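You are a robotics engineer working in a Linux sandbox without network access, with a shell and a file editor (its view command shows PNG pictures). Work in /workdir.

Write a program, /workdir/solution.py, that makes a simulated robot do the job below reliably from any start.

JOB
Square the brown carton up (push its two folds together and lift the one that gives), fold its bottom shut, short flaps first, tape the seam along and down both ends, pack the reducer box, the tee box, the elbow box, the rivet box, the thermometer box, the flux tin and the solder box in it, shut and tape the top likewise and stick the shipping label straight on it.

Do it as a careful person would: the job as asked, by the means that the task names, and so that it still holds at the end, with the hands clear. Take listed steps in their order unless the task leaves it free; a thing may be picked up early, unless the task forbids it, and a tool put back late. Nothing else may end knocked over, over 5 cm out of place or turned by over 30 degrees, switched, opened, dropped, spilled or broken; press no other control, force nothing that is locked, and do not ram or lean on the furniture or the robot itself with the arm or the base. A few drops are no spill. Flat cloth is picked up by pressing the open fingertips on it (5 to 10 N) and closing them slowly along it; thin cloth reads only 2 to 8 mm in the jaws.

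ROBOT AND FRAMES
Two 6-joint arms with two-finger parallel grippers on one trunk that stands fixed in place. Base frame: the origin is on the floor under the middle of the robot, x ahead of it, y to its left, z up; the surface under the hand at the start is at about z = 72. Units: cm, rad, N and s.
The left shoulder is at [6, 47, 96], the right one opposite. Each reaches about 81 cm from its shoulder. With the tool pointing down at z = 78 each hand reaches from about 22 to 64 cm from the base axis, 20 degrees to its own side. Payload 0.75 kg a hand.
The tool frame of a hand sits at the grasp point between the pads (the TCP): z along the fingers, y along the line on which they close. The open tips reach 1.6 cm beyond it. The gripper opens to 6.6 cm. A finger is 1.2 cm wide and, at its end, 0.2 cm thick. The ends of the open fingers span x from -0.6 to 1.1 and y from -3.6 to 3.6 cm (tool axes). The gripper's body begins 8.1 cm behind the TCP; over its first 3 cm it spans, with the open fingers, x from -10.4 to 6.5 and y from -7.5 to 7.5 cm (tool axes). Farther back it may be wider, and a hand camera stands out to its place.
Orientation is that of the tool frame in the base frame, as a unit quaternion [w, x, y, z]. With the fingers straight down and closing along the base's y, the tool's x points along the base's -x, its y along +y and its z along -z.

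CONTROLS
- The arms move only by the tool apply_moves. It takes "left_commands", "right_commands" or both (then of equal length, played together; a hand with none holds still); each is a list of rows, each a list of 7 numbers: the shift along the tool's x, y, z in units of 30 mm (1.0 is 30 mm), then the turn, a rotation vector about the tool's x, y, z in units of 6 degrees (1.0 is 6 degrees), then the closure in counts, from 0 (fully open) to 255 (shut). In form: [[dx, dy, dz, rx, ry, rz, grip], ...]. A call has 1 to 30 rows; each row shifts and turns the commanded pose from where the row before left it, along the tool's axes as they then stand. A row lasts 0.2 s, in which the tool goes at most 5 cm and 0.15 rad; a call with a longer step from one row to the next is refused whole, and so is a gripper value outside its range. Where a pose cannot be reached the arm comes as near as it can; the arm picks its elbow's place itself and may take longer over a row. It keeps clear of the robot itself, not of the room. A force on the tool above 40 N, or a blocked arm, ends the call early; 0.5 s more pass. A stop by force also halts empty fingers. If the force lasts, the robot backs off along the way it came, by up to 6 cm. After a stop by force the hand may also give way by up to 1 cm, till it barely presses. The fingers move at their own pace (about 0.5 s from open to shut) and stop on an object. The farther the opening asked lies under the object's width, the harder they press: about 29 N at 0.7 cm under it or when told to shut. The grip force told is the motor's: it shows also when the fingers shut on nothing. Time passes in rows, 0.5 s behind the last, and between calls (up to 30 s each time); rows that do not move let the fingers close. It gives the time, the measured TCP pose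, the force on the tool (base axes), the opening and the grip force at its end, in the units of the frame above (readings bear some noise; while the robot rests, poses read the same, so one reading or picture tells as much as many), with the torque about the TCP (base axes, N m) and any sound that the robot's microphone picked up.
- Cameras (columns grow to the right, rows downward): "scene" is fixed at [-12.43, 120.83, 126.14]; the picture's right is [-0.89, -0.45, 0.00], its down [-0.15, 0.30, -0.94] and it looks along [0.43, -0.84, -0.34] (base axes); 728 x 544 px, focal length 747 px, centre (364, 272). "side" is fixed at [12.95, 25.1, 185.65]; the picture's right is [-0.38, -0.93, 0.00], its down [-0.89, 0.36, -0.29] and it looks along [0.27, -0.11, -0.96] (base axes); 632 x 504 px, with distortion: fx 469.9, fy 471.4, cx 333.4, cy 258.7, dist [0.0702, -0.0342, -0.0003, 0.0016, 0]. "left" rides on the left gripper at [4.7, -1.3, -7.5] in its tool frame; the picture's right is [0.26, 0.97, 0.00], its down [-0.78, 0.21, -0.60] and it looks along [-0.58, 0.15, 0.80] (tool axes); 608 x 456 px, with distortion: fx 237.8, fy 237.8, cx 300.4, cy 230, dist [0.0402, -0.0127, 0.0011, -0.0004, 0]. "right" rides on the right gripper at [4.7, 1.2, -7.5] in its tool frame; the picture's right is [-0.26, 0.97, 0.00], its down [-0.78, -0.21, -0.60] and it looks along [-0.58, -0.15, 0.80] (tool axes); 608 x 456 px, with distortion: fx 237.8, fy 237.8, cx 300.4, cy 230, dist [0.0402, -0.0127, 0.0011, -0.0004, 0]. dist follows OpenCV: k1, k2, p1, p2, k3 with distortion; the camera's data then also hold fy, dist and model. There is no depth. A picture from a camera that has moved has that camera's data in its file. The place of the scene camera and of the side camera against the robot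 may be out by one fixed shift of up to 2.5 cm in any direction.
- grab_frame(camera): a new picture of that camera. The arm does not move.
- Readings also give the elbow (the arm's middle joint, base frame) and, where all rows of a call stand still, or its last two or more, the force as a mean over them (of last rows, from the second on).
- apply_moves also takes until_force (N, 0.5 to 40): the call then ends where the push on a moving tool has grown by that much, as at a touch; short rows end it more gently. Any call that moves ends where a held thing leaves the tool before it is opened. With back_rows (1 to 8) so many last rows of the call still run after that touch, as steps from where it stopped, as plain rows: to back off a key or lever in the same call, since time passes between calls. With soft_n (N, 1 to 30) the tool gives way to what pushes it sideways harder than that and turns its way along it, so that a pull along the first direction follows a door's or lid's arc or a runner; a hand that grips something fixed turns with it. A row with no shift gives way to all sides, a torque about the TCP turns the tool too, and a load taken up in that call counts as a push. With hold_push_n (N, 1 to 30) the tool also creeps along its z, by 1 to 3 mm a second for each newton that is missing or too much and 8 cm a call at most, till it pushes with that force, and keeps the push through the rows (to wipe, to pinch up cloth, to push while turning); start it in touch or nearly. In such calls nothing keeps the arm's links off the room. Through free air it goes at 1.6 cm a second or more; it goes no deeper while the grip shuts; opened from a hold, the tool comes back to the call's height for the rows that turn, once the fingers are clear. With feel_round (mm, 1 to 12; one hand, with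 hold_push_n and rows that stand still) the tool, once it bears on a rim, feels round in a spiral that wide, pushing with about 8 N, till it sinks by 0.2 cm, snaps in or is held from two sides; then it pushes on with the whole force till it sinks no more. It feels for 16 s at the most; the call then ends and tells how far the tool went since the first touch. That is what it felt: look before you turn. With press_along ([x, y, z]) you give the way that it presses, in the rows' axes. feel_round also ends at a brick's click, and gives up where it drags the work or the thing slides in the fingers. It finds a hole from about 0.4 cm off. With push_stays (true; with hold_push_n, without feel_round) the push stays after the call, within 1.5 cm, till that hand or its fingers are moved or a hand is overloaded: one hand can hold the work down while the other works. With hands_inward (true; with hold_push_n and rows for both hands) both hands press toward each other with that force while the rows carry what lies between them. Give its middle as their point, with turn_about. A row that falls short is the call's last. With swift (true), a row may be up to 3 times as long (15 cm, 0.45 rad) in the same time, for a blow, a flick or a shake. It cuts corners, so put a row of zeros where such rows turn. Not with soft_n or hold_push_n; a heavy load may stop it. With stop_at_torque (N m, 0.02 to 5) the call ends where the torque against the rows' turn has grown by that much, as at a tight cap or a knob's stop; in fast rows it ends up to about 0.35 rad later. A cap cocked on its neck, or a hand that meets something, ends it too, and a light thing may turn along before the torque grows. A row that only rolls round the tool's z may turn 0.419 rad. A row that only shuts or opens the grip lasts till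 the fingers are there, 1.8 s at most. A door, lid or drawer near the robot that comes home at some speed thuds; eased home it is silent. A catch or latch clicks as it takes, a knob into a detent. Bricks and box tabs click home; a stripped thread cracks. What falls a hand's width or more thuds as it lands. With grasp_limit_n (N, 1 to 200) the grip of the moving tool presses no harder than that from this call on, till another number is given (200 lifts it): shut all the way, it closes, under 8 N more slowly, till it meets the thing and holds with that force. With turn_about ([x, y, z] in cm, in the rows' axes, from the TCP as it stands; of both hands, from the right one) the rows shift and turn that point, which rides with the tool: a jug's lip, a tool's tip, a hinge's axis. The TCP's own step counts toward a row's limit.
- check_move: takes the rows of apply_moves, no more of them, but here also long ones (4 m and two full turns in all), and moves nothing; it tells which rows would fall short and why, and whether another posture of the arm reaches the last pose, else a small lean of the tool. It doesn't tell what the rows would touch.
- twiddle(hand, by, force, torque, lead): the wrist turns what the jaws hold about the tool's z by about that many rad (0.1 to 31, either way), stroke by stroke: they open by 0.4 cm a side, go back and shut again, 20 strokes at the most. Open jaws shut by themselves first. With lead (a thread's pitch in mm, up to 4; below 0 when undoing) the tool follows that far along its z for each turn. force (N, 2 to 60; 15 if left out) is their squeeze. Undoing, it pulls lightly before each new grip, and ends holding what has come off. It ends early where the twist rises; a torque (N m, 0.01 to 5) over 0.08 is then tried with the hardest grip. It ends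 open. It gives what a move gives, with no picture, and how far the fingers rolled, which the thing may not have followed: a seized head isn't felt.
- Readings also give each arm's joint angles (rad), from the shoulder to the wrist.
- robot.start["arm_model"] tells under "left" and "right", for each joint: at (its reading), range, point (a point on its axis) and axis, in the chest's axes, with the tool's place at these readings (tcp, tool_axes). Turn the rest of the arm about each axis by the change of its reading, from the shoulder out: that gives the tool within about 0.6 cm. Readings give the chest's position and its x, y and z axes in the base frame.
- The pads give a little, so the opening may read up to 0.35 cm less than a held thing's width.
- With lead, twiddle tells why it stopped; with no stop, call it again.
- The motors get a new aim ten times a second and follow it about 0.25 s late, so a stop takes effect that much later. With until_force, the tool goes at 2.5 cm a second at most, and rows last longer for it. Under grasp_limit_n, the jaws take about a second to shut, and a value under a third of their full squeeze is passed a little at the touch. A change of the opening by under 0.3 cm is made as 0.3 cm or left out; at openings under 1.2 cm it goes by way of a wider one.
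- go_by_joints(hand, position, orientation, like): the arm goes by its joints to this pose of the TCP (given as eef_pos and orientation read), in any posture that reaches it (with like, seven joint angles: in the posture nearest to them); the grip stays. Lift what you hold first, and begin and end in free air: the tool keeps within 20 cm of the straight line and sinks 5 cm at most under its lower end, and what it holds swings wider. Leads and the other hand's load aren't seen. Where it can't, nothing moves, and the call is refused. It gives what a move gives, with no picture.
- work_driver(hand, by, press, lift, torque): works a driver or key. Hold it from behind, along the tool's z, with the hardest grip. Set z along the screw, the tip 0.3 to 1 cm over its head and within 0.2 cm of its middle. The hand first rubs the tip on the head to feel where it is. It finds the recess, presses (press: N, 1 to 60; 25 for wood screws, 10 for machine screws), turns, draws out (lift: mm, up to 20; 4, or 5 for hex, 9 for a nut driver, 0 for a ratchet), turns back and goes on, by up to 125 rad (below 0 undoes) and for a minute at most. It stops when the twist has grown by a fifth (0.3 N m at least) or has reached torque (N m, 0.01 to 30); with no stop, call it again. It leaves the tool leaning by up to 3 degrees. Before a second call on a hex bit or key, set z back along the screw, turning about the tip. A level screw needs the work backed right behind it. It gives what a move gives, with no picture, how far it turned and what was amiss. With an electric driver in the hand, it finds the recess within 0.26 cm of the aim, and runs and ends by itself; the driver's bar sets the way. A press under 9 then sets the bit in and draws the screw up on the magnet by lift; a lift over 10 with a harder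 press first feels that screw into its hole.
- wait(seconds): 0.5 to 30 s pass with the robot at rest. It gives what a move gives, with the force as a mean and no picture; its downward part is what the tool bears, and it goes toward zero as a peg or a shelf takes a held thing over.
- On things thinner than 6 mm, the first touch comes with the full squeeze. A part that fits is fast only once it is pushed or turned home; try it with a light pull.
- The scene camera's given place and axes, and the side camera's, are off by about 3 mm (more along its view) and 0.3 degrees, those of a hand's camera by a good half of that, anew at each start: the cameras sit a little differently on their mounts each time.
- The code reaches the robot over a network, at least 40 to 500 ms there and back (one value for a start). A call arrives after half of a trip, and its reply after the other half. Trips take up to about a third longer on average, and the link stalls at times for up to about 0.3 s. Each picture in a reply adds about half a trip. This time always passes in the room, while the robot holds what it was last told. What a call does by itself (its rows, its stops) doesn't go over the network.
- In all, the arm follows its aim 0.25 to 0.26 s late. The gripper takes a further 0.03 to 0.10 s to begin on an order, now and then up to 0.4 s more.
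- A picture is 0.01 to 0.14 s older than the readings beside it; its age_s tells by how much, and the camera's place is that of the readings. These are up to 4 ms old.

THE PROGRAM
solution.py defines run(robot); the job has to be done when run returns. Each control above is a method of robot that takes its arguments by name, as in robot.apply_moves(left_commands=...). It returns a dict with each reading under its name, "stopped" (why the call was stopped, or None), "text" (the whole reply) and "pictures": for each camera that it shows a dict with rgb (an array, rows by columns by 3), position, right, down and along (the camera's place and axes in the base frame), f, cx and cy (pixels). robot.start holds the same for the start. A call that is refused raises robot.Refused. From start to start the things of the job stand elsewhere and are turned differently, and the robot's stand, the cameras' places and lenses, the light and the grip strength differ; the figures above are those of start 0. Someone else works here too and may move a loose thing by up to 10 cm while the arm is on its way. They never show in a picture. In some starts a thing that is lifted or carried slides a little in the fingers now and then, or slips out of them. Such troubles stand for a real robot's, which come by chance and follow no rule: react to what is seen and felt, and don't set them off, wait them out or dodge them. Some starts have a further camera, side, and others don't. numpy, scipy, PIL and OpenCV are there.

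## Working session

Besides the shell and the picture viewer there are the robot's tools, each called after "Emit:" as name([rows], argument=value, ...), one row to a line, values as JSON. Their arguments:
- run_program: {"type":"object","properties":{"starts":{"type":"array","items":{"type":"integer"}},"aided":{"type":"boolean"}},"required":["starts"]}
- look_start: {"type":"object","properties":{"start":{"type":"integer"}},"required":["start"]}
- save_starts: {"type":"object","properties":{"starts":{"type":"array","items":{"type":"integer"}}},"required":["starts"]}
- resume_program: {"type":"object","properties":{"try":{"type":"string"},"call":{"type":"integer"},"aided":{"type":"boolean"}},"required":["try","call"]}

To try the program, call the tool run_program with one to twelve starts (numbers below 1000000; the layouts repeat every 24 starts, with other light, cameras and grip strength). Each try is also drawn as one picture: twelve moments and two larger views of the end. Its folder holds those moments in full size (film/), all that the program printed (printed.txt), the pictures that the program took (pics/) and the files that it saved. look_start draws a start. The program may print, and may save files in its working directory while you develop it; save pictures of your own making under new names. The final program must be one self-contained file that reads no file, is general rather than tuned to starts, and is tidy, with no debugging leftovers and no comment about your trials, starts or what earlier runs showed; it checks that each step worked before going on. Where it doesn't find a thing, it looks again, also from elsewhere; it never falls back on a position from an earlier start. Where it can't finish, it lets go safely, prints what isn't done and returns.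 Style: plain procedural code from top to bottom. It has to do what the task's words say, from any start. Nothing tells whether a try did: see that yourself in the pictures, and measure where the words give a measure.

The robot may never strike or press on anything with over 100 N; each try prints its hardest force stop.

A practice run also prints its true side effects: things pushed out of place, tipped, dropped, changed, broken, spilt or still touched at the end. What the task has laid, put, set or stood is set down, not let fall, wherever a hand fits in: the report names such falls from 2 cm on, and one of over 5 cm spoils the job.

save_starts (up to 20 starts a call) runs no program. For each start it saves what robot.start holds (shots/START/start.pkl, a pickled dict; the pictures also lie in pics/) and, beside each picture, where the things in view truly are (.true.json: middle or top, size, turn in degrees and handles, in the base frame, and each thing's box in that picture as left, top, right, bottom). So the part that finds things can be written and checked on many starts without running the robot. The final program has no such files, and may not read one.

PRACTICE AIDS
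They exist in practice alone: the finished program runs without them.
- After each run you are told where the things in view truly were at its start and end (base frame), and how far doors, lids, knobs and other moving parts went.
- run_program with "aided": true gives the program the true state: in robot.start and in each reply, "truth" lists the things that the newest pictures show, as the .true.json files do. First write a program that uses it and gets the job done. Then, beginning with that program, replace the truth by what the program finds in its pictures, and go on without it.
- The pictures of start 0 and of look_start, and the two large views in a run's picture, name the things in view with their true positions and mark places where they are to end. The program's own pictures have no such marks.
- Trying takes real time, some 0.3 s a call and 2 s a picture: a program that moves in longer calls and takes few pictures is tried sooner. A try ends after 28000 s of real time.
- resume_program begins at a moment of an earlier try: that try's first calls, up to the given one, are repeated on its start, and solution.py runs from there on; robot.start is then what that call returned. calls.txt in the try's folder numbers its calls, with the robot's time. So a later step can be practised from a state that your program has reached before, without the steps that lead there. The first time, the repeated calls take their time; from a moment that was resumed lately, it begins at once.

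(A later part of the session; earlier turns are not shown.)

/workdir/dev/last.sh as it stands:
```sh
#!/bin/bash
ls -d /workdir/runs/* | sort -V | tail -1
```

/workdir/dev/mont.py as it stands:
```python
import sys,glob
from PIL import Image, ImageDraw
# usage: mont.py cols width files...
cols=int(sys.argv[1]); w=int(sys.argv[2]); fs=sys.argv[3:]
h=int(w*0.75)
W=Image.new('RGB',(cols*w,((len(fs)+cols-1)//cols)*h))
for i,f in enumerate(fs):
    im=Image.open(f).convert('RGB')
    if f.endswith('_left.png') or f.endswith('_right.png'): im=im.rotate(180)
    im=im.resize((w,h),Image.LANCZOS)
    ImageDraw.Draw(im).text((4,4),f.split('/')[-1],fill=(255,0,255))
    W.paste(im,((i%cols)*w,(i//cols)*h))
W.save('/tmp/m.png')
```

```bash
cd /workdir; ls dev runs; cat dev/lib1.py
```

```text
dev:
cal0.py
cal1.py
dry.py
e1.py
e10.py
e11.py
e12.py
e13.py
e2.py
e3.py
e4.py
e5.py
e6.py
e7.py
e8.py
e9.py
l.sh
last.sh
lib0.py
lib1.py
m.sh
mont.py
v.sh
vis0.py

runs:
003_start0
004_start0
006_start0
007_start7
008_start11
008_start8
009_start8
010_start1
010_start8
011_start8
012_start8
013_start8
014_start8
015_start8
016_start8
017_start8
018_start8
019_start8
020_start8
021_start8
022_start8
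023_start8
024_start8
025_start8
026_start8
027_start8
028_start8
029_start8
import numpy as np, cv2, time, pickle
from scipy.spatial.transform import Rotation as Rot
np.set_printoptions(precision=2, suppress=True, linewidth=160)
def A(*a): return np.array(a,float)
def q2R(q): return Rot.from_quat([q[1],q[2],q[3],q[0]]).as_matrix()
def R2q(R):
    q=Rot.from_matrix(R).as_quat(); return [float(q[3]),float(q[0]),float(q[1]),float(q[2])]
def rot(ax,deg): return Rot.from_euler(ax,deg,degrees=True).as_matrix()
def rv(v): return Rot.from_rotvec(v).as_matrix()
def logR(R): return Rot.from_matrix(R).as_rotvec()
def unit(v): v=np.array(v,float); return v/np.linalg.norm(v)
def frame(z,y):
    z=unit(z); y=np.array(y,float); y=unit(y-z*(y@z)); return np.column_stack([np.cross(y,z),y,z])
DOWN=np.diag([-1.,1,-1])
SH={'left':A(6,47,96),'right':A(6,-47,96)}
L1=np.hypot(30,5.955); A1=np.arctan2(5.955,30); L2=30.0; L3=19.97
LO=A(-3.054,-1.815,0.035,-3.054,-1.8326,-3.054); HI=A(3.054,1.2217,3.1067,3.054,2.199,3.054)
GIVE=np.radians(A(.78,.2,.17,1.5,.33,1.5))
def Rz(a): c,s=np.cos(a),np.sin(a); return np.array([[c,-s,0],[s,c,0],[0,0,1]])
def Ry(a): c,s=np.cos(a),np.sin(a); return np.array([[c,0,s],[0,1,0],[-s,0,c]])
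def fk(h,q,full=False):
    s=1 if h=='right' else -1
    B=Rz(s*q[0]); e=SH[h]+B@Ry(q[1]+A1)@A(0,0,L1)
    F=B@Ry(q[1]+q[2]); w=e+F@A(0,0,L2)
    R=F@Rz(s*q[3])@Ry(q[4])@Rz(s*q[5])
    return (w+R@A(0,0,L3),R,e,w) if full else (w+R@A(0,0,L3),R)
def ik(h,p,R,near=None):
    s=1 if h=='right' else -1
    w=p-L3*R[:,2]-SH[h]; d=np.linalg.norm(w)
    if d>L1+L2-1e-6: return None
    az=np.arctan2(w[1],w[0]); ph=np.arctan2(np.hypot(w[0],w[1]),w[2])
    a=ph-np.arccos((L1*L1+d*d-L2*L2)/(2*L1*d)); b=ph+np.arccos((L2*L2+d*d-L1*L1)/(2*L2*d))
    M=(Rz(az)@Ry(b)).T@R
    out=[]
    for sg in (1,-1):
        q5=sg*np.arccos(np.clip(M[2,2],-1,1)); q4=np.arctan2(sg*M[1,2],sg*M[0,2]); q6=np.arctan2(sg*M[2,1],-sg*M[2,0])
        out.append(A(s*az,a-A1,b-a+A1,s*q4,q5,s*q6))
    if near is None: return out[0]
    return min(out,key=lambda q:np.abs(q-near).sum())
def q6(r,h): return np.delete(np.array(r[h+'_joint angles']),2)
class S: pass
OFFS={8:([-1.2,-.76,.7,4.08,-1.45,2.02],[-.99,-.53,.65,4.11,-1.88,-.7]),11:([-.6,.75,-1.27,1.24,2.47,2.47],[.33,.35,.75,.27,-2.7,-.17])}
def init(robot,start=None):
    S.robot=robot; S.r=robot.start; S.cmd={}; S.q={}; S.grip={}; S.log=[]; S.obst={}; S.push={}; S.rec=[]; S.n=0; S.T={}; S.pics={}; S.fresh=[]; S.sent={}; S.sgn={h:np.zeros(6) for h in SH}; S.bias={h:np.zeros(6) for h in SH}
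    S.off={h:np.radians(OFFS[start][i]) if start is not None else np.zeros(6) for i,h in enumerate(SH)}
    for h in SH:
        sync(h); S.grip[h]=0 if S.r[h+'_opening']>6.4 else (255 if S.r[h+'_grasp_force']>5 or S.r[h+'_opening']<0.1 else gcount(S.r[h+'_opening']))
    upd(robot.start)
def gcount(w): return float(np.clip(255*(1-w/6.6),0,255))
def upd(g):
    for t in g.get('truth') or []: S.T[t['name'].replace('brown carton ','')]=t
def meas(h): return fk(h,q6(S.r,h)+S.off[h])
def sync(h): S.push[h]=np.zeros(3); S.cmd[h]=meas(h); S.q[h]=q6(S.r,h)+S.off[h]; S.sent[h]=fk(h,q6(S.r,h))
def lead(h,q,sgn):
    T=4.4*np.hypot(*(fk(h,q,True)[3]-SH[h])[:2])/42
    return np.radians(A(.12,.15+.09*T,.47,.2,.25,.12)*sgn-A(0,.1*T,0,0,0,0))
def force(h): return np.array(S.r[h+'_wrist_force'])
def note(*a):
    with open('log.txt','a') as f: print(*a,file=f)
def show(tag,*hs):
    s=f"[{S.n} {S.r['clock']:.0f}] {tag}"
    for h in hs:
        p,R=meas(h); s+=f" {h[0]} p{p.round(1)} d{(p-S.cmd[h][0]).round(1)} a{np.degrees(np.linalg.norm(logR(R@S.cmd[h][1].T))):.0f} F{force(h).round(0)} o{S.r[h+'_opening']:.1f} q{q6(S.r,h).round(1)}"
    if S.r['stopped']: s+=' STOP '+S.r['stopped'][11:80]
    if 'short' in S.r['text']: s+=' SHORT '+[l for l in S.r['text'].split('\n') if 'short' in l][0][55:170]
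    for l in S.r['text'].split('\n'):
        if 'sound' in l or 'heard' in l: s+=' '+l
    note(' '.join(s.split()).replace('[ ','['))
def solve(h,p,R,near):
    for k in range(40):
        q=ik(h,p,R,near)
        if q is not None: break
        p=p+0.3*unit(SH[h]-(p-L3*R[:,2]))
    if k: note('   beyond reach',h,p.round(1),k*0.3)
    alt=q.copy(); alt[3]+=np.pi; alt[4]*=-1; alt[5]+=np.pi
    for c in (q,alt):
        for j in (3,5): c[j]+=2*np.pi*np.round((near[j]-c[j])/(2*np.pi))
    q=min(q,alt,key=lambda c:np.abs(c-near).sum())
    if (q-S.off[h]<LO).any() or (q-S.off[h]>HI).any(): note('   limit',h,q)
    return q
def play(tr,tag='',free=False,**kw):
    """tr: hand -> list of (q,grip), one per row; q true joint angles"""
    n=max(len(v) for v in tr.values())
    for h,v in tr.items():
        w=min((clear(h,*fk(h,q),6.6*(1-g/255))+(i,) for i,(q,g,f) in enumerate(v)))
        if w[0]<0.3: note(f'   CLEAR {h} {w[0]:.1f} {w[1]} row {w[2]}')
    for i0 in range(0,n,30):
        args={}; sent={}
        for h,v in tr.items():
            v=(v+[v[-1]]*n)[:n][i0:i0+30]; sent[h]=[S.sent[h]]; rows=[]
            for q,g,f in v:
                S.sgn[h]=np.clip(S.sgn[h]+(q-S.q[h])/0.002,-1,1); S.q[h]=q; S.grip[h]=g
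                p0,R0=sent[h][-1]; S.push[h]=f; p,R=fk(h,np.clip(q-S.off[h]-S.bias[h]+lead(h,q,S.sgn[h])+(GIVE*(jac(h,q)[:3].T@f) if f.any() else 0),LO+0.004,HI-0.004))
                d=R0.T@(p-p0); w=logR(R0.T@R); d*=min(1,4.95/(np.linalg.norm(d)+1e-9)); w*=min(1,0.149/(np.linalg.norm(w)+1e-9))
                rows.append([*map(float,d/3),*map(float,np.degrees(w)/6),float(g)]); sent[h].append((p0+R0@d,R0@rv(w)))
            args[h+'_commands']=rows; S.sent[h]=sent[h][-1]; S.cmd[h]=fk(h,S.q[h])
        S.r=S.robot.apply_moves(**args,**kw); S.n+=1
        why=S.r['stopped'] or ''
        if not why:
            for h in tr: S.rec.append((h,ik(h,*S.sent[h],q6(S.r,h)),q6(S.r,h),force(h),np.array(S.r[h+'_wrist_torque'])))
        for h in tr:
            if why or h+' hand out of reach' in S.r['text']: sync(h)
            if "row's line" in why:
                k=min(int(why.split('row ')[1].split()[0]),len(sent[h])-1); (a,_),(b,R)=sent[h][k-1],sent[h][k]
                if np.linalg.norm(b-a)>1e-3: u=unit(b-a); S.sent[h]=(a+u*((S.sent[h][0]-a)@u),R)
        show(tag,*tr)
        if why: return False
    if free:
        for h in tr: S.bias[h]+=0.6*np.clip(q6(S.r,h)+S.off[h]-S.q[h],-0.02,0.02)*A(1,1,1,0.3,1,0.3)
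    return True
def go(tag='',step=4.0,ang=0.125,n=None,hold=0,kw={},joint=False,free=False,**way):
    """way: hand -> list of (p,R[,grip]) waypoints (same count for both hands)"""
    tr={h:[] for h in way}; cur={h:(*S.cmd[h],S.grip[h],S.push[h]) for h in way}; qc={h:S.q[h] for h in way}
    way={h:(v if isinstance(v,list) else [v]) for h,v in way.items()}
    for k in range(max(len(v) for v in way.values())):
        nx={}
        for h,v in way.items():
            w=v[min(k,len(v)-1)]
            nx[h]=(cur[h][0] if w[0] is None else np.array(w[0],float),cur[h][1] if len(w)<2 or w[1] is None else w[1],w[2] if len(w)>2 and w[2] is not None else cur[h][2],np.array(w[3],float) if len(w)>3 else np.zeros(3))
        if joint:
            qt={h:(joint[h] if isinstance(joint,dict) and h in joint else ik(h,*nx[h][:2],qc[h]*A(1,1,1,0.5,1,0.5))) for h in way}; m=1
            for h in way:
                F=[fk(h,qc[h]+(qt[h]-qc[h])*s) for s in np.linspace(0,1,21)]
                m=max(m,*[int(np.ceil(20*max(np.linalg.norm(b[0]-a[0])/step,np.linalg.norm(logR(a[1].T@b[1]))/ang))) for a,b in zip(F,F[1:])],int(np.abs(qt[h]-qc[h]).max()/0.16))
            for h in way:
                tr[h]+=[(qc[h]+(qt[h]-qc[h])*i/m,nx[h][2],nx[h][3]) for i in range(1,m+1)]; qc[h]=qt[h]
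        else:
            m=n or max(1,*[int(np.ceil(max(np.linalg.norm(nx[h][3]-cur[h][3])/3,np.linalg.norm(nx[h][0]-cur[h][0])/step,np.linalg.norm(logR(cur[h][1].T@nx[h][1]))/ang))) for h in way])
            for h in way:
                d=logR(cur[h][1].T@nx[h][1])
                for i in range(1,m+1):
                    qc[h]=solve(h,cur[h][0]+(nx[h][0]-cur[h][0])*i/m,cur[h][1]@rv(d*i/m),qc[h]); tr[h].append((qc[h],nx[h][2],cur[h][3]+(nx[h][3]-cur[h][3])*i/m))
        cur=nx
    for h in tr: tr[h]+=[tr[h][-1]]*hold
    return play(tr,tag,free,**kw)
def settle(*hs,tol=0.2):
    for it in range(2):
        bad=[h for h in hs if np.linalg.norm(meas(h)[0]-S.cmd[h][0])>tol]
        if not bad: break
        for h in bad:
            e=S.q[h]-q6(S.r,h)-S.off[h]; S.sgn[h]=np.where(np.abs(e)>0.002,np.sign(e),S.sgn[h])
        play({h:[(S.q[h],S.grip[h],S.push[h])]*2 for h in bad},'settle',True)
def snap(*cams):
    for c in cams:
        g=S.robot.grab_frame(camera=c); S.n+=1; upd(g); S.pics[c]=g['pictures'][c]; S.fresh=[t['name'].replace('brown carton ','') for t in g.get('truth') or []]
    return S.pics[cams[-1]]
def state():
    s=''
    for k in S.fresh:
        t=S.T[k]
        if 'now' in t: s+=f" {k.replace(' flap','').replace('bottom','b').replace('top','t')}={t['now']:.0f}"
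        if k in('brown carton','red tape gun'): s+=f" {k}:{t['centre']} y{t['yaw']} t{t.get('tilt')} {t['size']}"
    note('   truth',s)
def hand(az,tilt,roll=0):
    """tool leaning by tilt from straight down toward azimuth az; roll 0: camera mount on the leading side"""
    return rot('z',az)@rot('y',-tilt)@DOWN@rot('z',roll)
def tip(p,R): return np.array(p,float)-1.6*R[:,2]
Z=A(0,0,1)
def keep(*cams):
    snap(*cams)
    S.log.append(dict(n=S.n,r={k:v for k,v in S.r.items() if k not in('pictures','truth')},cmd=dict(S.cmd),pics={c:S.pics[c] for c in cams},T={k:S.T[k] for k in S.fresh}))
def dump(): pickle.dump(S.log,open('keep.pkl','wb')); pickle.dump(S.rec,open('rec.pkl','wb'))

def ck(name):
    note('CHECKPOINT',name,'call',S.n)
    pickle.dump({k:v for k,v in vars(S).items() if k[0]!='_' and k not in('robot','r','log','pics','rec')},open(f'ck_{name}.pkl','wb'))
def resume(robot,run,name):
    init(robot)
    for k,v in pickle.load(open(f'/workdir/runs/{run}/ck_{name}.pkl','rb')).items(): setattr(S,k,v)
def jac(h,q):
    p,R=fk(h,q); J=np.zeros((6,6))
    for j in range(6):
        p2,R2=fk(h,q+1e-5*np.eye(6)[j]); J[:3,j]=(p2-p)/1e-3; J[3:,j]=logR(R2@R.T)/1e-5
    return J

def grid(*ax): return np.stack(np.meshgrid(*ax,indexing='ij'),-1).reshape(-1,3)
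def handpts(h,w):
    P=[(a*(0.6+0.36*min(s,6)),b*(w/2+c*(0.2+0.4*min(s,6))),1.6-s) for s in (0,1,2,3,4,5,6,8) for a in(-1,1) for b in(-1,1) for c in(0,1)]
    cy=1.2 if h=='right' else -1.3
    return np.vstack([P,grid([-2.3,2.3],np.linspace(-7.5,7.5,7),[-8.1,-10.5]),grid([-2.5,2.5],[-3,3],[-12,-15,-18,-21]),
        grid([4.4,6.6],[cy-1,cy+1],[-7,-9]),grid([-6,-8.5,-10.8],[-2.2,2.2],[-10.3,-13.5])])
def boxdist(P,b):
    c,R,s=b; d=np.abs((P-c)@R)-np.array(s)/2
    return np.linalg.norm(np.maximum(d,0),axis=1)+np.minimum(d.max(1),0)
def clear(h,p,R,w,obst=None):
    P=handpts(h,w)@R.T+p
    return min([(P[64:,2].min()-72,'table')]+[(boxdist(P,b).min(),k) for k,b in (obst or S.obst).items()])
ITEMS=['reducer box','tee box','elbow box','rivet box','thermometer box','flux tin','solder box']
def obstacles():
    for k in ITEMS+['order board','tape board']:
        if k in S.T: t=S.T[k]; S.obst[k]=(A(*t['centre']),rot('z',t['yaw']),t['size'])
    if 'red tape gun' in S.T:
        t=S.T['red tape gun']; R=rot('z',t['yaw']); c=A(*t['centre'])
        S.obst['roll']=(c+R@A(1.5,1,0),R,(9.5,10.5,5.8)); S.obst['handle']=(c+R@A(-9.4,-1.8,0),R,(12,3.4,3.4))
    S.obst["platform"]=(A(-10,0,73),np.eye(3),(54,130,20))
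def cart():
    c=S.T['brown carton']; C=A(*c['centre']); C[2]=72; ex=rot('z',c['yaw'])@A(1,0,0)
    return C,ex,np.cross(Z,ex),c['yaw']
def at(p,R,g=None,f=(0,0,0)): return (tip(p,R),R,g,f)
def edge(p,R,g=None,f=(0,0,0)): return (np.array(p,float)-R@A(-0.6,0,1.6),R,g,f)

def branches(h,poses):
    """joint paths of both wrist postures along the poses, each with its margin (rad) to limits and singularity"""
    out=[]; P=[poses[0][:2]]
    for a,b in zip(poses,poses[1:]):
        d=logR(a[1].T@b[1]); m=int(max(np.linalg.norm(d)/0.15,np.linalg.norm(b[0]-a[0])/3))+1
        P+=[(a[0]+(b[0]-a[0])*i/m,a[1]@rv(d*i/m)) for i in range(1,m+1)]
    q0=ik(h,*P[0])
    if q0 is None: return [(-9,None)]
    for fl in (0,1):
        q=q0.copy()
        if fl: q[3]-=np.pi*np.sign(q[3]); q[4]*=-1; q[5]-=np.pi*np.sign(q[5])
        Q=[q]
        for p,R in P[1:]:
            q=ik(h,p,R,Q[-1])
            if q is None: return [(-9,None)]
            alt=q.copy(); alt[3]+=np.pi; alt[4]*=-1; alt[5]+=np.pi
            for c in (q,alt):
                for j in (3,5): c[j]+=2*np.pi*np.round((Q[-1][j]-c[j])/(2*np.pi))
            Q.append(min(q,alt,key=lambda c:np.abs(c-Q[-1]).sum()))
        Q=np.array(Q); Qr=Q-S.off[h]
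        out.append((min((Qr-LO).min(),(HI-Qr).min(),np.abs(Q[:,4]).min()*1.5),Q))
    return sorted(out,key=lambda o:-o[0])

ROLLER=A(14.2,-5.1,0); GRIPAT=A(-5.8,-1.8,-0.8)
def gunpose(p,az,beta):
    """gun frame (origin, axes u v n) with the roller axis at p, travelling toward azimuth az, handle raised by beta"""
    X=rot('z',az)@A(1,0,0); b=np.radians(beta); u=-X*np.cos(b)-Z*np.sin(b); v=-X*np.sin(b)+Z*np.cos(b)
    G=np.column_stack([u,v,np.cross(u,v)]); return np.array(p,float)-G@ROLLER,G
def inhand(tau=56):
    t=np.radians(tau); u=A(-np.cos(t),0,np.sin(t)); v=A(0,1,0); return np.column_stack([u,v,np.cross(u,v)])
GUNC=A(-4.65,1.6,5.0)
def gunhand(p,az,beta):
    o,G=gunpose(p,az,beta); R=G@inhand().T; return o-R@GUNC,R
def gstate():
    t=S.T['red tape gun']; p,R=meas('right'); note('   gun',{k:v for k,v in t.items() if k in('centre','yaw','tilt')},'in hand',(R.T@(A(*t['centre'])-p)).round(1),(R.T@(A(*t['handles'][0])-p)).round(1),[k for k in S.fresh if 'tape' in k])
def boxpose():
    """centre of the tube and its axes (long, toward the top, toward the back wall)"""
    c=S.T['brown carton']; C=A(*c['centre']); ex=rot('z',c['yaw'])@A(1,0,0); d=A(*S.T['inside']['centre' if 'centre' in S.T['inside'] else 'top'])-C
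    d-=ex*(d@ex); n=rv(-ex*np.arctan2(4.4,8.6))@unit(d)
    return C+8.675*n,np.column_stack([ex,np.cross(n,ex),n])
def wallhand(inward,w,gam=50):
    """tool whose fingertips' line lies in a wall; w: the way the fingers point within the wall"""
    g=np.radians(gam); return frame(np.sin(g)*inward+np.cos(g)*w,np.cross(inward,w))
def plan(**paths):
    """paths: hand -> poses; picks the wrist posture with most room and gives its first joint angles"""
    out={}
    for h,P in paths.items():
        b=branches(h,P); note('   plan',h,[round(x[0],2) for x in b])
        good=[x for x in b if x[0]>min(0.25,b[0][0]-1e-9)]
        out[h]=min(good,key=lambda x:np.abs(x[1][0]-S.q[h]).sum())[1][0]
    return out
def again(robot,start,n):
    init(robot,start); S.n=n; snap('side'); obstacles()
def boxpose():
    """centre of the tube and its axes (long, toward the top, toward the back wall)"""
    c=S.T['brown carton']; C=A(*c['centre']); ex=rot('z',c['yaw'])@A(1,0,0)
    if 'back wall' in S.fresh: O=(C+A(*S.T['back wall']['centre']))/2
    elif 'left wall' in S.fresh: O=A(*S.T['left wall']['centre'])+12.175*ex
    else: O=A(*S.T['right wall']['centre'])-12.175*ex
    d=O-C; n=unit(d-ex*(d@ex))
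    return O,np.column_stack([ex,np.cross(n,ex),n])
```

```bash
cd /workdir; cat dev/e13.py; echo ------; cat dev/e11.py; echo -----; cat dev/e12.py; cat dev/l.sh; cat dev/dry.py
```

```text
def run(robot):
    again(robot,8,103)
    O,B=boxpose(); ex=B[:,0]; yaw=S.T['brown carton']['yaw']; m=-np.cross(Z,ex); top=O[2]+5.05
    P0=O-8.5*m; P0[2]=top
    def strad(y,z,th,w,f=0,e=-7):
        R=rv(ex*np.radians(th)*np.sign(np.cross(ex,Z)@m))@hand(yaw,np.interp(z,[0,10],[15,30])); inn=R[:,1]*np.sign(R[:,1]@m)
        return (P0+e*ex+y*m+z*Z-inn*w/2-1.6*R[:,2],R,gcount(w),-f*Z)
    RR=hand(yaw+180,25)@rot('z',90)
    def press(z,f=0): return at(P0+7*ex+9.7*m+z*Z,RR,255,-f*Z)
    q=plan(left=[strad(4.5,10,0,6.6),strad(5.3,0,5,6.6),strad(7,0,35,4.6)],right=[press(10),press(0)])
    go('above',joint=q,free=True,left=strad(4.5,10,0,6.6),right=press(10))
    go('low',free=True,step=2,left=strad(5.2,3.5,3,6.6),right=press(3.5)); settle('left','right')
    go('press',step=1,left=strad(5.3,0,5,6.6,4),right=press(0,4)); snap('side'); state()
    ck('pressed')
    for y,th,w in ((5.3,35,6.6),(6,35,5.5),(7,35,4.6),(9.5,25,4.6)):
        go('fold',step=0.5,ang=0.08,left=strad(y,0,th,w,5)); snap('side'); state()
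    snap('scene')
    ck('first')
    go('off',step=1,left=strad(12,0,20,6.6,3),right=press(8)); snap('side'); state()
    go('off',step=1,left=strad(13,10,20,6.6)); snap('side','scene'); state()
    ck('free')
------
def run(robot):
    again(robot,8,87)
    O,B=boxpose(); ex=B[:,0]; yaw=S.T['brown carton']['yaw']; note(O,B.ravel())
    def short(s,a,r):
        t=np.radians(a); H=O+s*12*ex+4.7*Z
        p=H+r*(Z*np.cos(t)-s*ex*np.sin(t))+0.55*(s*ex*np.cos(t)+Z*np.sin(t))
        return at(p,hand(yaw+(180 if s>0 else 0),np.interp(a,[0,60,150],[35,20,5]))@rot('z',90*s),255)
    arc=[(-12,7),(15,7),(40,6.8),(65,6.2),(90,5.5),(110,5),(125,4.5),(140,4),(150,3.8)]
    def up(w,d): return (w[0]+d*Z,)+w[1:]
    q=plan(left=[up(short(-1,50,5),5)]+[short(-1,*a) for a in arc[3:]],right=[up(short(1,*arc[0]),5)]+[short(1,*a) for a in arc])
    go('up',left=(S.cmd['left'][0]+A(0,4,12),),right=(S.cmd['right'][0]+A(0,-4,12),))
    go('above',joint=q,free=True,left=up(short(-1,50,5),5),right=up(short(1,*arc[0]),3))
    go('anchor',step=1.2,left=[short(-1,50,5),short(-1,75,4.2),short(-1,100,4)]); snap('side'); state()
    go('fold',step=1.2,right=[short(1,*a) for a in arc[:5]]); snap('side'); state()
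    for i,j in ((5,7),(7,9)):
        go('fold',step=1.2,left=[short(-1,a,4) for a,r in arc[i:j]],right=[short(1,*a) for a in arc[i:j]]); snap('side'); state()
    go('back',step=1.5,left=[short(-1,110,4.5),short(-1,40,6),up(short(-1,20,6),6)],right=[short(1,110,4.5),short(1,40,6),up(short(1,20,6),6)])
    go('away',left=(S.cmd['left'][0]+A(0,12,0),),right=(S.cmd['right'][0]+A(0,-12,0),)); snap('scene','side'); state()
    ck('short')
-----
def run(robot):
    again(robot,8,103)
    O,B=boxpose(); note(O,B.ravel()); yaw=S.T['brown carton']['yaw']
    def pinch(O,a,up=0,g=None):
        X=rot('z',a)@A(1,0,0); Y=np.cross(Z,X); R=hand(a+180,20)
        return (O+6*X+8.75*Y+(12+up)*Z-up*0.36*-X,R,g)
    O2=A(40,-6.5,85.6); az=198
    path=[pinch(O+(O2-O)*s+0.2*Z,yaw+(az-360-yaw)*s) for s in np.linspace(0,1,6)]
    q=plan(right=[pinch(O,yaw,5)]+path)
    go('above',joint=q,free=True,right=pinch(O,yaw,5,gcount(4)))
    go('low',step=2,right=pinch(O,yaw)); go('shut',hold=2,right=(None,None,255))
    go('yaw',step=2,right=path); go('open',hold=1,right=(None,None,gcount(4)))
    go('up',right=pinch(O2,az,6)); snap('side'); state()
    ck('yawed')
    O,B=boxpose(); az=S.T['brown carton']['yaw']; X=B[:,0]; Y=np.cross(Z,X)
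    def lng(s,a,r,f=0):
        t=np.radians(a); H=O+s*8.5*Y+5.05*Z; N=s*Y*np.cos(t)+Z*np.sin(t)
        return edge(H+r*(Z*np.cos(t)-s*Y*np.sin(t))+0.35*N,hand(az-90*s-(0 if s>0 else -20),np.interp(a,[0,90],[55,40])),255,-f*N)
    def up(w,d): return (w[0]+d,)+w[1:]
    arc=[(-12,7),(0,7),(15,7,2),(30,7,3),(45,6.5,3),(60,6,3),(75,5.5,3),(90,5.5,4)]
    q=plan(left=[up(lng(-1,*arc[0]),5*Z)]+[lng(-1,*a) for a in arc],right=[up(lng(1,*arc[0]),5*Z)]+[lng(1,*a) for a in arc])
    go('above',joint=q,free=True,left=up(lng(-1,*arc[0]),5*Z),right=up(lng(1,*arc[0]),5*Z))
    go('low',free=True,left=lng(-1,*arc[0]),right=lng(1,*arc[0]))
    ck('beside')
    for i,j in ((1,3),(3,4),(4,6),(6,8)):
        go('fold',step=0.8,left=[lng(-1,*a) for a in arc[i:j]],right=[lng(1,*a) for a in arc[i:j]]); snap('side'); state()
    snap('scene')
    ck('long')
#!/bin/bash
# l.sh cols width pattern nlines : short log; montage of the last pictures matching pattern (5th arg: how many)
D=$(/workdir/dev/last.sh)
sed -E 's/ q\[[^]]*\]//g; s/ \[24.0, 10.1, 0.4\]//; s/ \[30.7, 12.5, 5.8\]//; s/\. / /g; s/\.\]/]/g; s/np.float64//g' $D/log.txt | cut -c1-240 | tail -n ${4:-100} | grep -v -E '\] (above|low|settle|up|away) [^S]*$' | sed -E 's/ (left|back|front|right) [bt]=-?0\b//g; s/ back wall=[0-9]+//; s/ o0.0//g; s/red tape gun/gun/; s/brown carton/C/; s/the force on the tool passed its limit at//'
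tail -5 $D/printed.txt
python3 /workdir/dev/mont.py $1 $2 $(ls $D/pics/*png | grep -v '/000_' | grep -E "${3:-.}" | tail -n ${5:-12})
# dry.py run ck : runs solution.py against a perfect kinematic robot, from a checkpoint; prints warnings only
import sys,os,pickle,numpy as np
os.makedirs('/tmp/dry',exist_ok=True); os.chdir('/tmp/dry'); open('log.txt','w').close()
G={}; exec(open('/workdir/solution.py').read(),G)
K=pickle.load(open(f'/workdir/runs/{sys.argv[1]}/ck_{sys.argv[2]}.pkl','rb'))
class Fake:
    def __init__(s):
        s.q={h:K['q'][h]-K['off'][h] for h in K['q']}; s.g=dict(K['grip']); s.t=0; s.start=s.read()
    def read(s):
        r=dict(clock=s.t,stopped=None,text='',pictures={c:{} for c in('side','scene','left','right')},truth=list(K['T'].values()))
        for h,q in s.q.items():
            r[h+'_joint angles']=np.insert(q,2,0); r[h+'_opening']=6.6*(1-s.g[h]/255); r[h+'_grasp_force']=0; r[h+'_wrist_force']=[0,0,0]; r[h+'_wrist_torque']=[0,0,0]
        return r
    def apply_moves(s,**k):
        for h in s.q:
            rows=k.get(h+'_commands')
            if not rows: continue
            p,R=G['fk'](h,s.q[h]); n=len(rows)
            for w in rows:
                p=p+R@np.array(w[:3])*3; R=R@G['rv'](np.radians(6)*np.array(w[3:6])); s.q[h]=G['solve'](h,p,R,s.q[h]); s.g[h]=w[6]
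        s.t+=0.2*n+0.7; return s.read()
    def grab_frame(s,camera): return s.read()
    def wait(s,seconds): s.t+=seconds; return s.read()
f=Fake()
try: G['run'](f)
finally:
    last=None
    for l in open('log.txt'):
        if any(k in l for k in('plan','CLEAR','limit','beyond','CHECK')):
            if l[:12]!=last or 'plan' in l: print(l.strip().replace('np.float64',''))
            last=l[:12]
    print('time',round(f.t))
```

Emit:
resume_program(try="027_start8", call=103, aided=true)

```text
start 8: the program ran to its end; ended at 213 s after 21 calls; force stops 0; side effects: none; picture: runs/030_start8/film.png
truly, at the start (base frame, cm): brown carton middle [45.4, 2.7, 72.2], turned -90.0 degrees; reducer box middle [32.1, 45.3, 75.2], turned 9.0 degrees; brown carton inside top [41.0, 2.7, 80.8], turned -90.0 degrees; tee box middle [42.4, 46.7, 74.8], turned 4.0 degrees; elbow box middle [33.1, 37.6, 74.6], turned 8.0 degrees; rivet box middle [43.5, 39.0, 74.5], turned 11.0 degrees; thermometer box middle [34.2, 29.9, 74.7], turned 5.0 degrees; flux tin middle [44.5, 31.2, 74.6], turned 7.0 degrees; solder box middle [35.2, 22.1, 75.0], turned 10.0 degrees; shipping label middle [54.9, -49.4, 80.7], turned -80.0 degrees; brown carton front bottom flap middle [36.1, 2.7, 72.2], turned to 0.0 degrees (shut 90.0, open 0.0); brown carton left bottom flap middle [36.4, 6.2, 72.9], turned to 0.0 degrees (shut 90.0, open 0.0); brown carton back bottom flap middle [36.1, -14.3, 73.2], turned to 0.0 degrees (shut 90.0, open 0.0); brown carton left wall middle [45.4, 6.2, 72.9], turned to 2.0 degrees (shut 90.0, open 0.0); order board middle [38.8, 34.4, 72.6], turned 7.0 degrees; brown carton back wall middle [45.5, -14.3, 73.2], turned to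 178.0 degrees (shut 90.0, open 0.0)
truly, at the end (base frame, cm): brown carton middle [25.6, -6.7, 85.6], turned -74.0 degrees; reducer box middle [32.1, 45.3, 75.2], turned 9.0 degrees; brown carton inside top [33.9, -4.3, 90.1], turned -74.0 degrees; tee box middle [42.4, 46.7, 74.8], turned 4.0 degrees; elbow box middle [33.1, 37.6, 74.6], turned 8.0 degrees; rivet box middle [43.5, 39.0, 74.5], turned 11.0 degrees; thermometer box middle [34.2, 29.9, 74.7], turned 5.0 degrees; flux tin middle [44.5, 31.2, 74.6], turned 7.0 degrees; solder box middle [35.1, 22.6, 75.0], turned 16.0 degrees; shipping label middle [54.9, -49.4, 80.7], turned -80.0 degrees; brown carton right bottom flap middle [36.3, -12.2, 90.5], turned to 87.6 degrees (shut 90.0, open 0.0); brown carton back bottom flap middle [41.9, -2.7, 95.0], turned to 7.6 degrees (shut 90.0, open 0.0); brown carton left bottom flap middle [31.6, 3.3, 92.1], turned to 65.7 degrees (shut 90.0, open 0.0); brown carton front bottom flap middle [25.5, -6.7, 95.0], turned to -1.3 degrees (shut 90.0, open 0.0); brown carton right wall middle [37.4, -16.3, 85.6], turned to 87.8 degrees (shut 90.0, open 0.0); brown carton back wall middle [42.5, -2.5, 85.6], turned to 92.2 degrees (shut 90.0, open 0.0)
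truly, parts that move: brown carton front bottom flap turns from 90 (shut) to 0 (open) degrees: 0 at the start, -1.4 to 0 on the way, -1.3 at the end; brown carton left bottom flap turns from 90 (shut) to 0 (open) degrees: 0 at the start, 0 to 102.7 on the way, 65.7 at the end; brown carton back bottom flap turns from 90 (shut) to 0 (open) degrees: 0 at the start, -1.3 to 20.5 on the way, 7.6 at the end; brown carton left wall turns from 90 (shut) to 0 (open) degrees: 2 at the start, 2 to 87.7 on the way, 87.7 at the end; brown carton back wall turns from 90 (shut) to 0 (open) degrees: 178 at the start, 92.2 to 178 on the way, 92.2 at the end; brown carton right bottom flap turns from 90 (shut) to 0 (open) degrees: 68.1 at the start, 68.1 to 90.7 on the way, 87.6 at the end; brown carton right wall turns from 90 (shut) to 0 (open) degrees: 87.5 at the start, 87.5 to 87.8 on the way, 87.8 at the end
```

```bash
cd /workdir; dev/l.sh 3 450 'side|scene' 100 6
```

```text
   plan left [(0.51), (-0.73)]
   plan right [(0.9), (0.2)]
[109 194] press l p[45.5 3.7 92.5] d[0.1 0.1 -0 ] a1 F[-3 2 6] o6.6 r p[38.2 -11.7 92 ] d[0.1 -0.1 -0.1] a0 F[1 -0 6]
   truth  C:[30.7, -3.9, 85.6] y-88.0 t90 right b=89 left b=94 right wall=88 back b=-1 left wall=88
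CHECKPOINT pressed call 110
[111 197] fold l p[44.7 4.2 93.2] d[0.6 0.6 -0.6] a2 F[7 -7 2] o6.6
   truth  C:[29.9, -4.0, 85.6] y-86.0 t90 right b=90 left b=102 right wall=88 back b=12 left wall=88
[113 199] fold l p[44.2 4.5 93.4] d[1.3 0.9 -0.1] a2 F[8 -5 4] o5.6
   truth  C:[29.5, -4.1, 85.6] y-84.0 t90 right b=90 left b=95 right wall=88 back b=14 left wall=88
[115 202] fold l p[43.3 4.7 93.5] d[1.7 1.1 0.2] a3 F[8 -3 6] o4.6
   truth  C:[28.9, -4.3, 85.6] y-82.0 t90 right b=90 left b=91 right wall=88 back b=19 left wall=88
[117 204] fold l p[41.3 4.6 93.4] d[1.8 1 0.4] a3 F[5 2 2] o4.7
   truth  C:[28.4, -4.8, 85.6] y-80.0 t90 right b=91 left b=91 right wall=88 back b=20 left wall=88
CHECKPOINT first call 119
[120 208] off l p[38.6 3.7 93.2] d[0.5 0.2 -0 ] a1 F[1 0 -1] o6.6 r p[38.1 -11.6 99.9] d[-0 -0 -0.2] a1 F[1 1 -4]
   truth  C:[25.8, -6.5, 85.6] y-75.0 t90 left b=94 back b=8 right b=90 left wall=88 front b=-1
[122 211] off l p[37.1 3.8 102.7] d[-0.1 -0.1 -0.4] a1 F[4 -6 -0] o6.6
   truth  C:[25.6, -6.7, 85.6] y-74.0 t90 right b=88 back b=8 left b=66 front b=-1 right wall=88
CHECKPOINT free call 124
```

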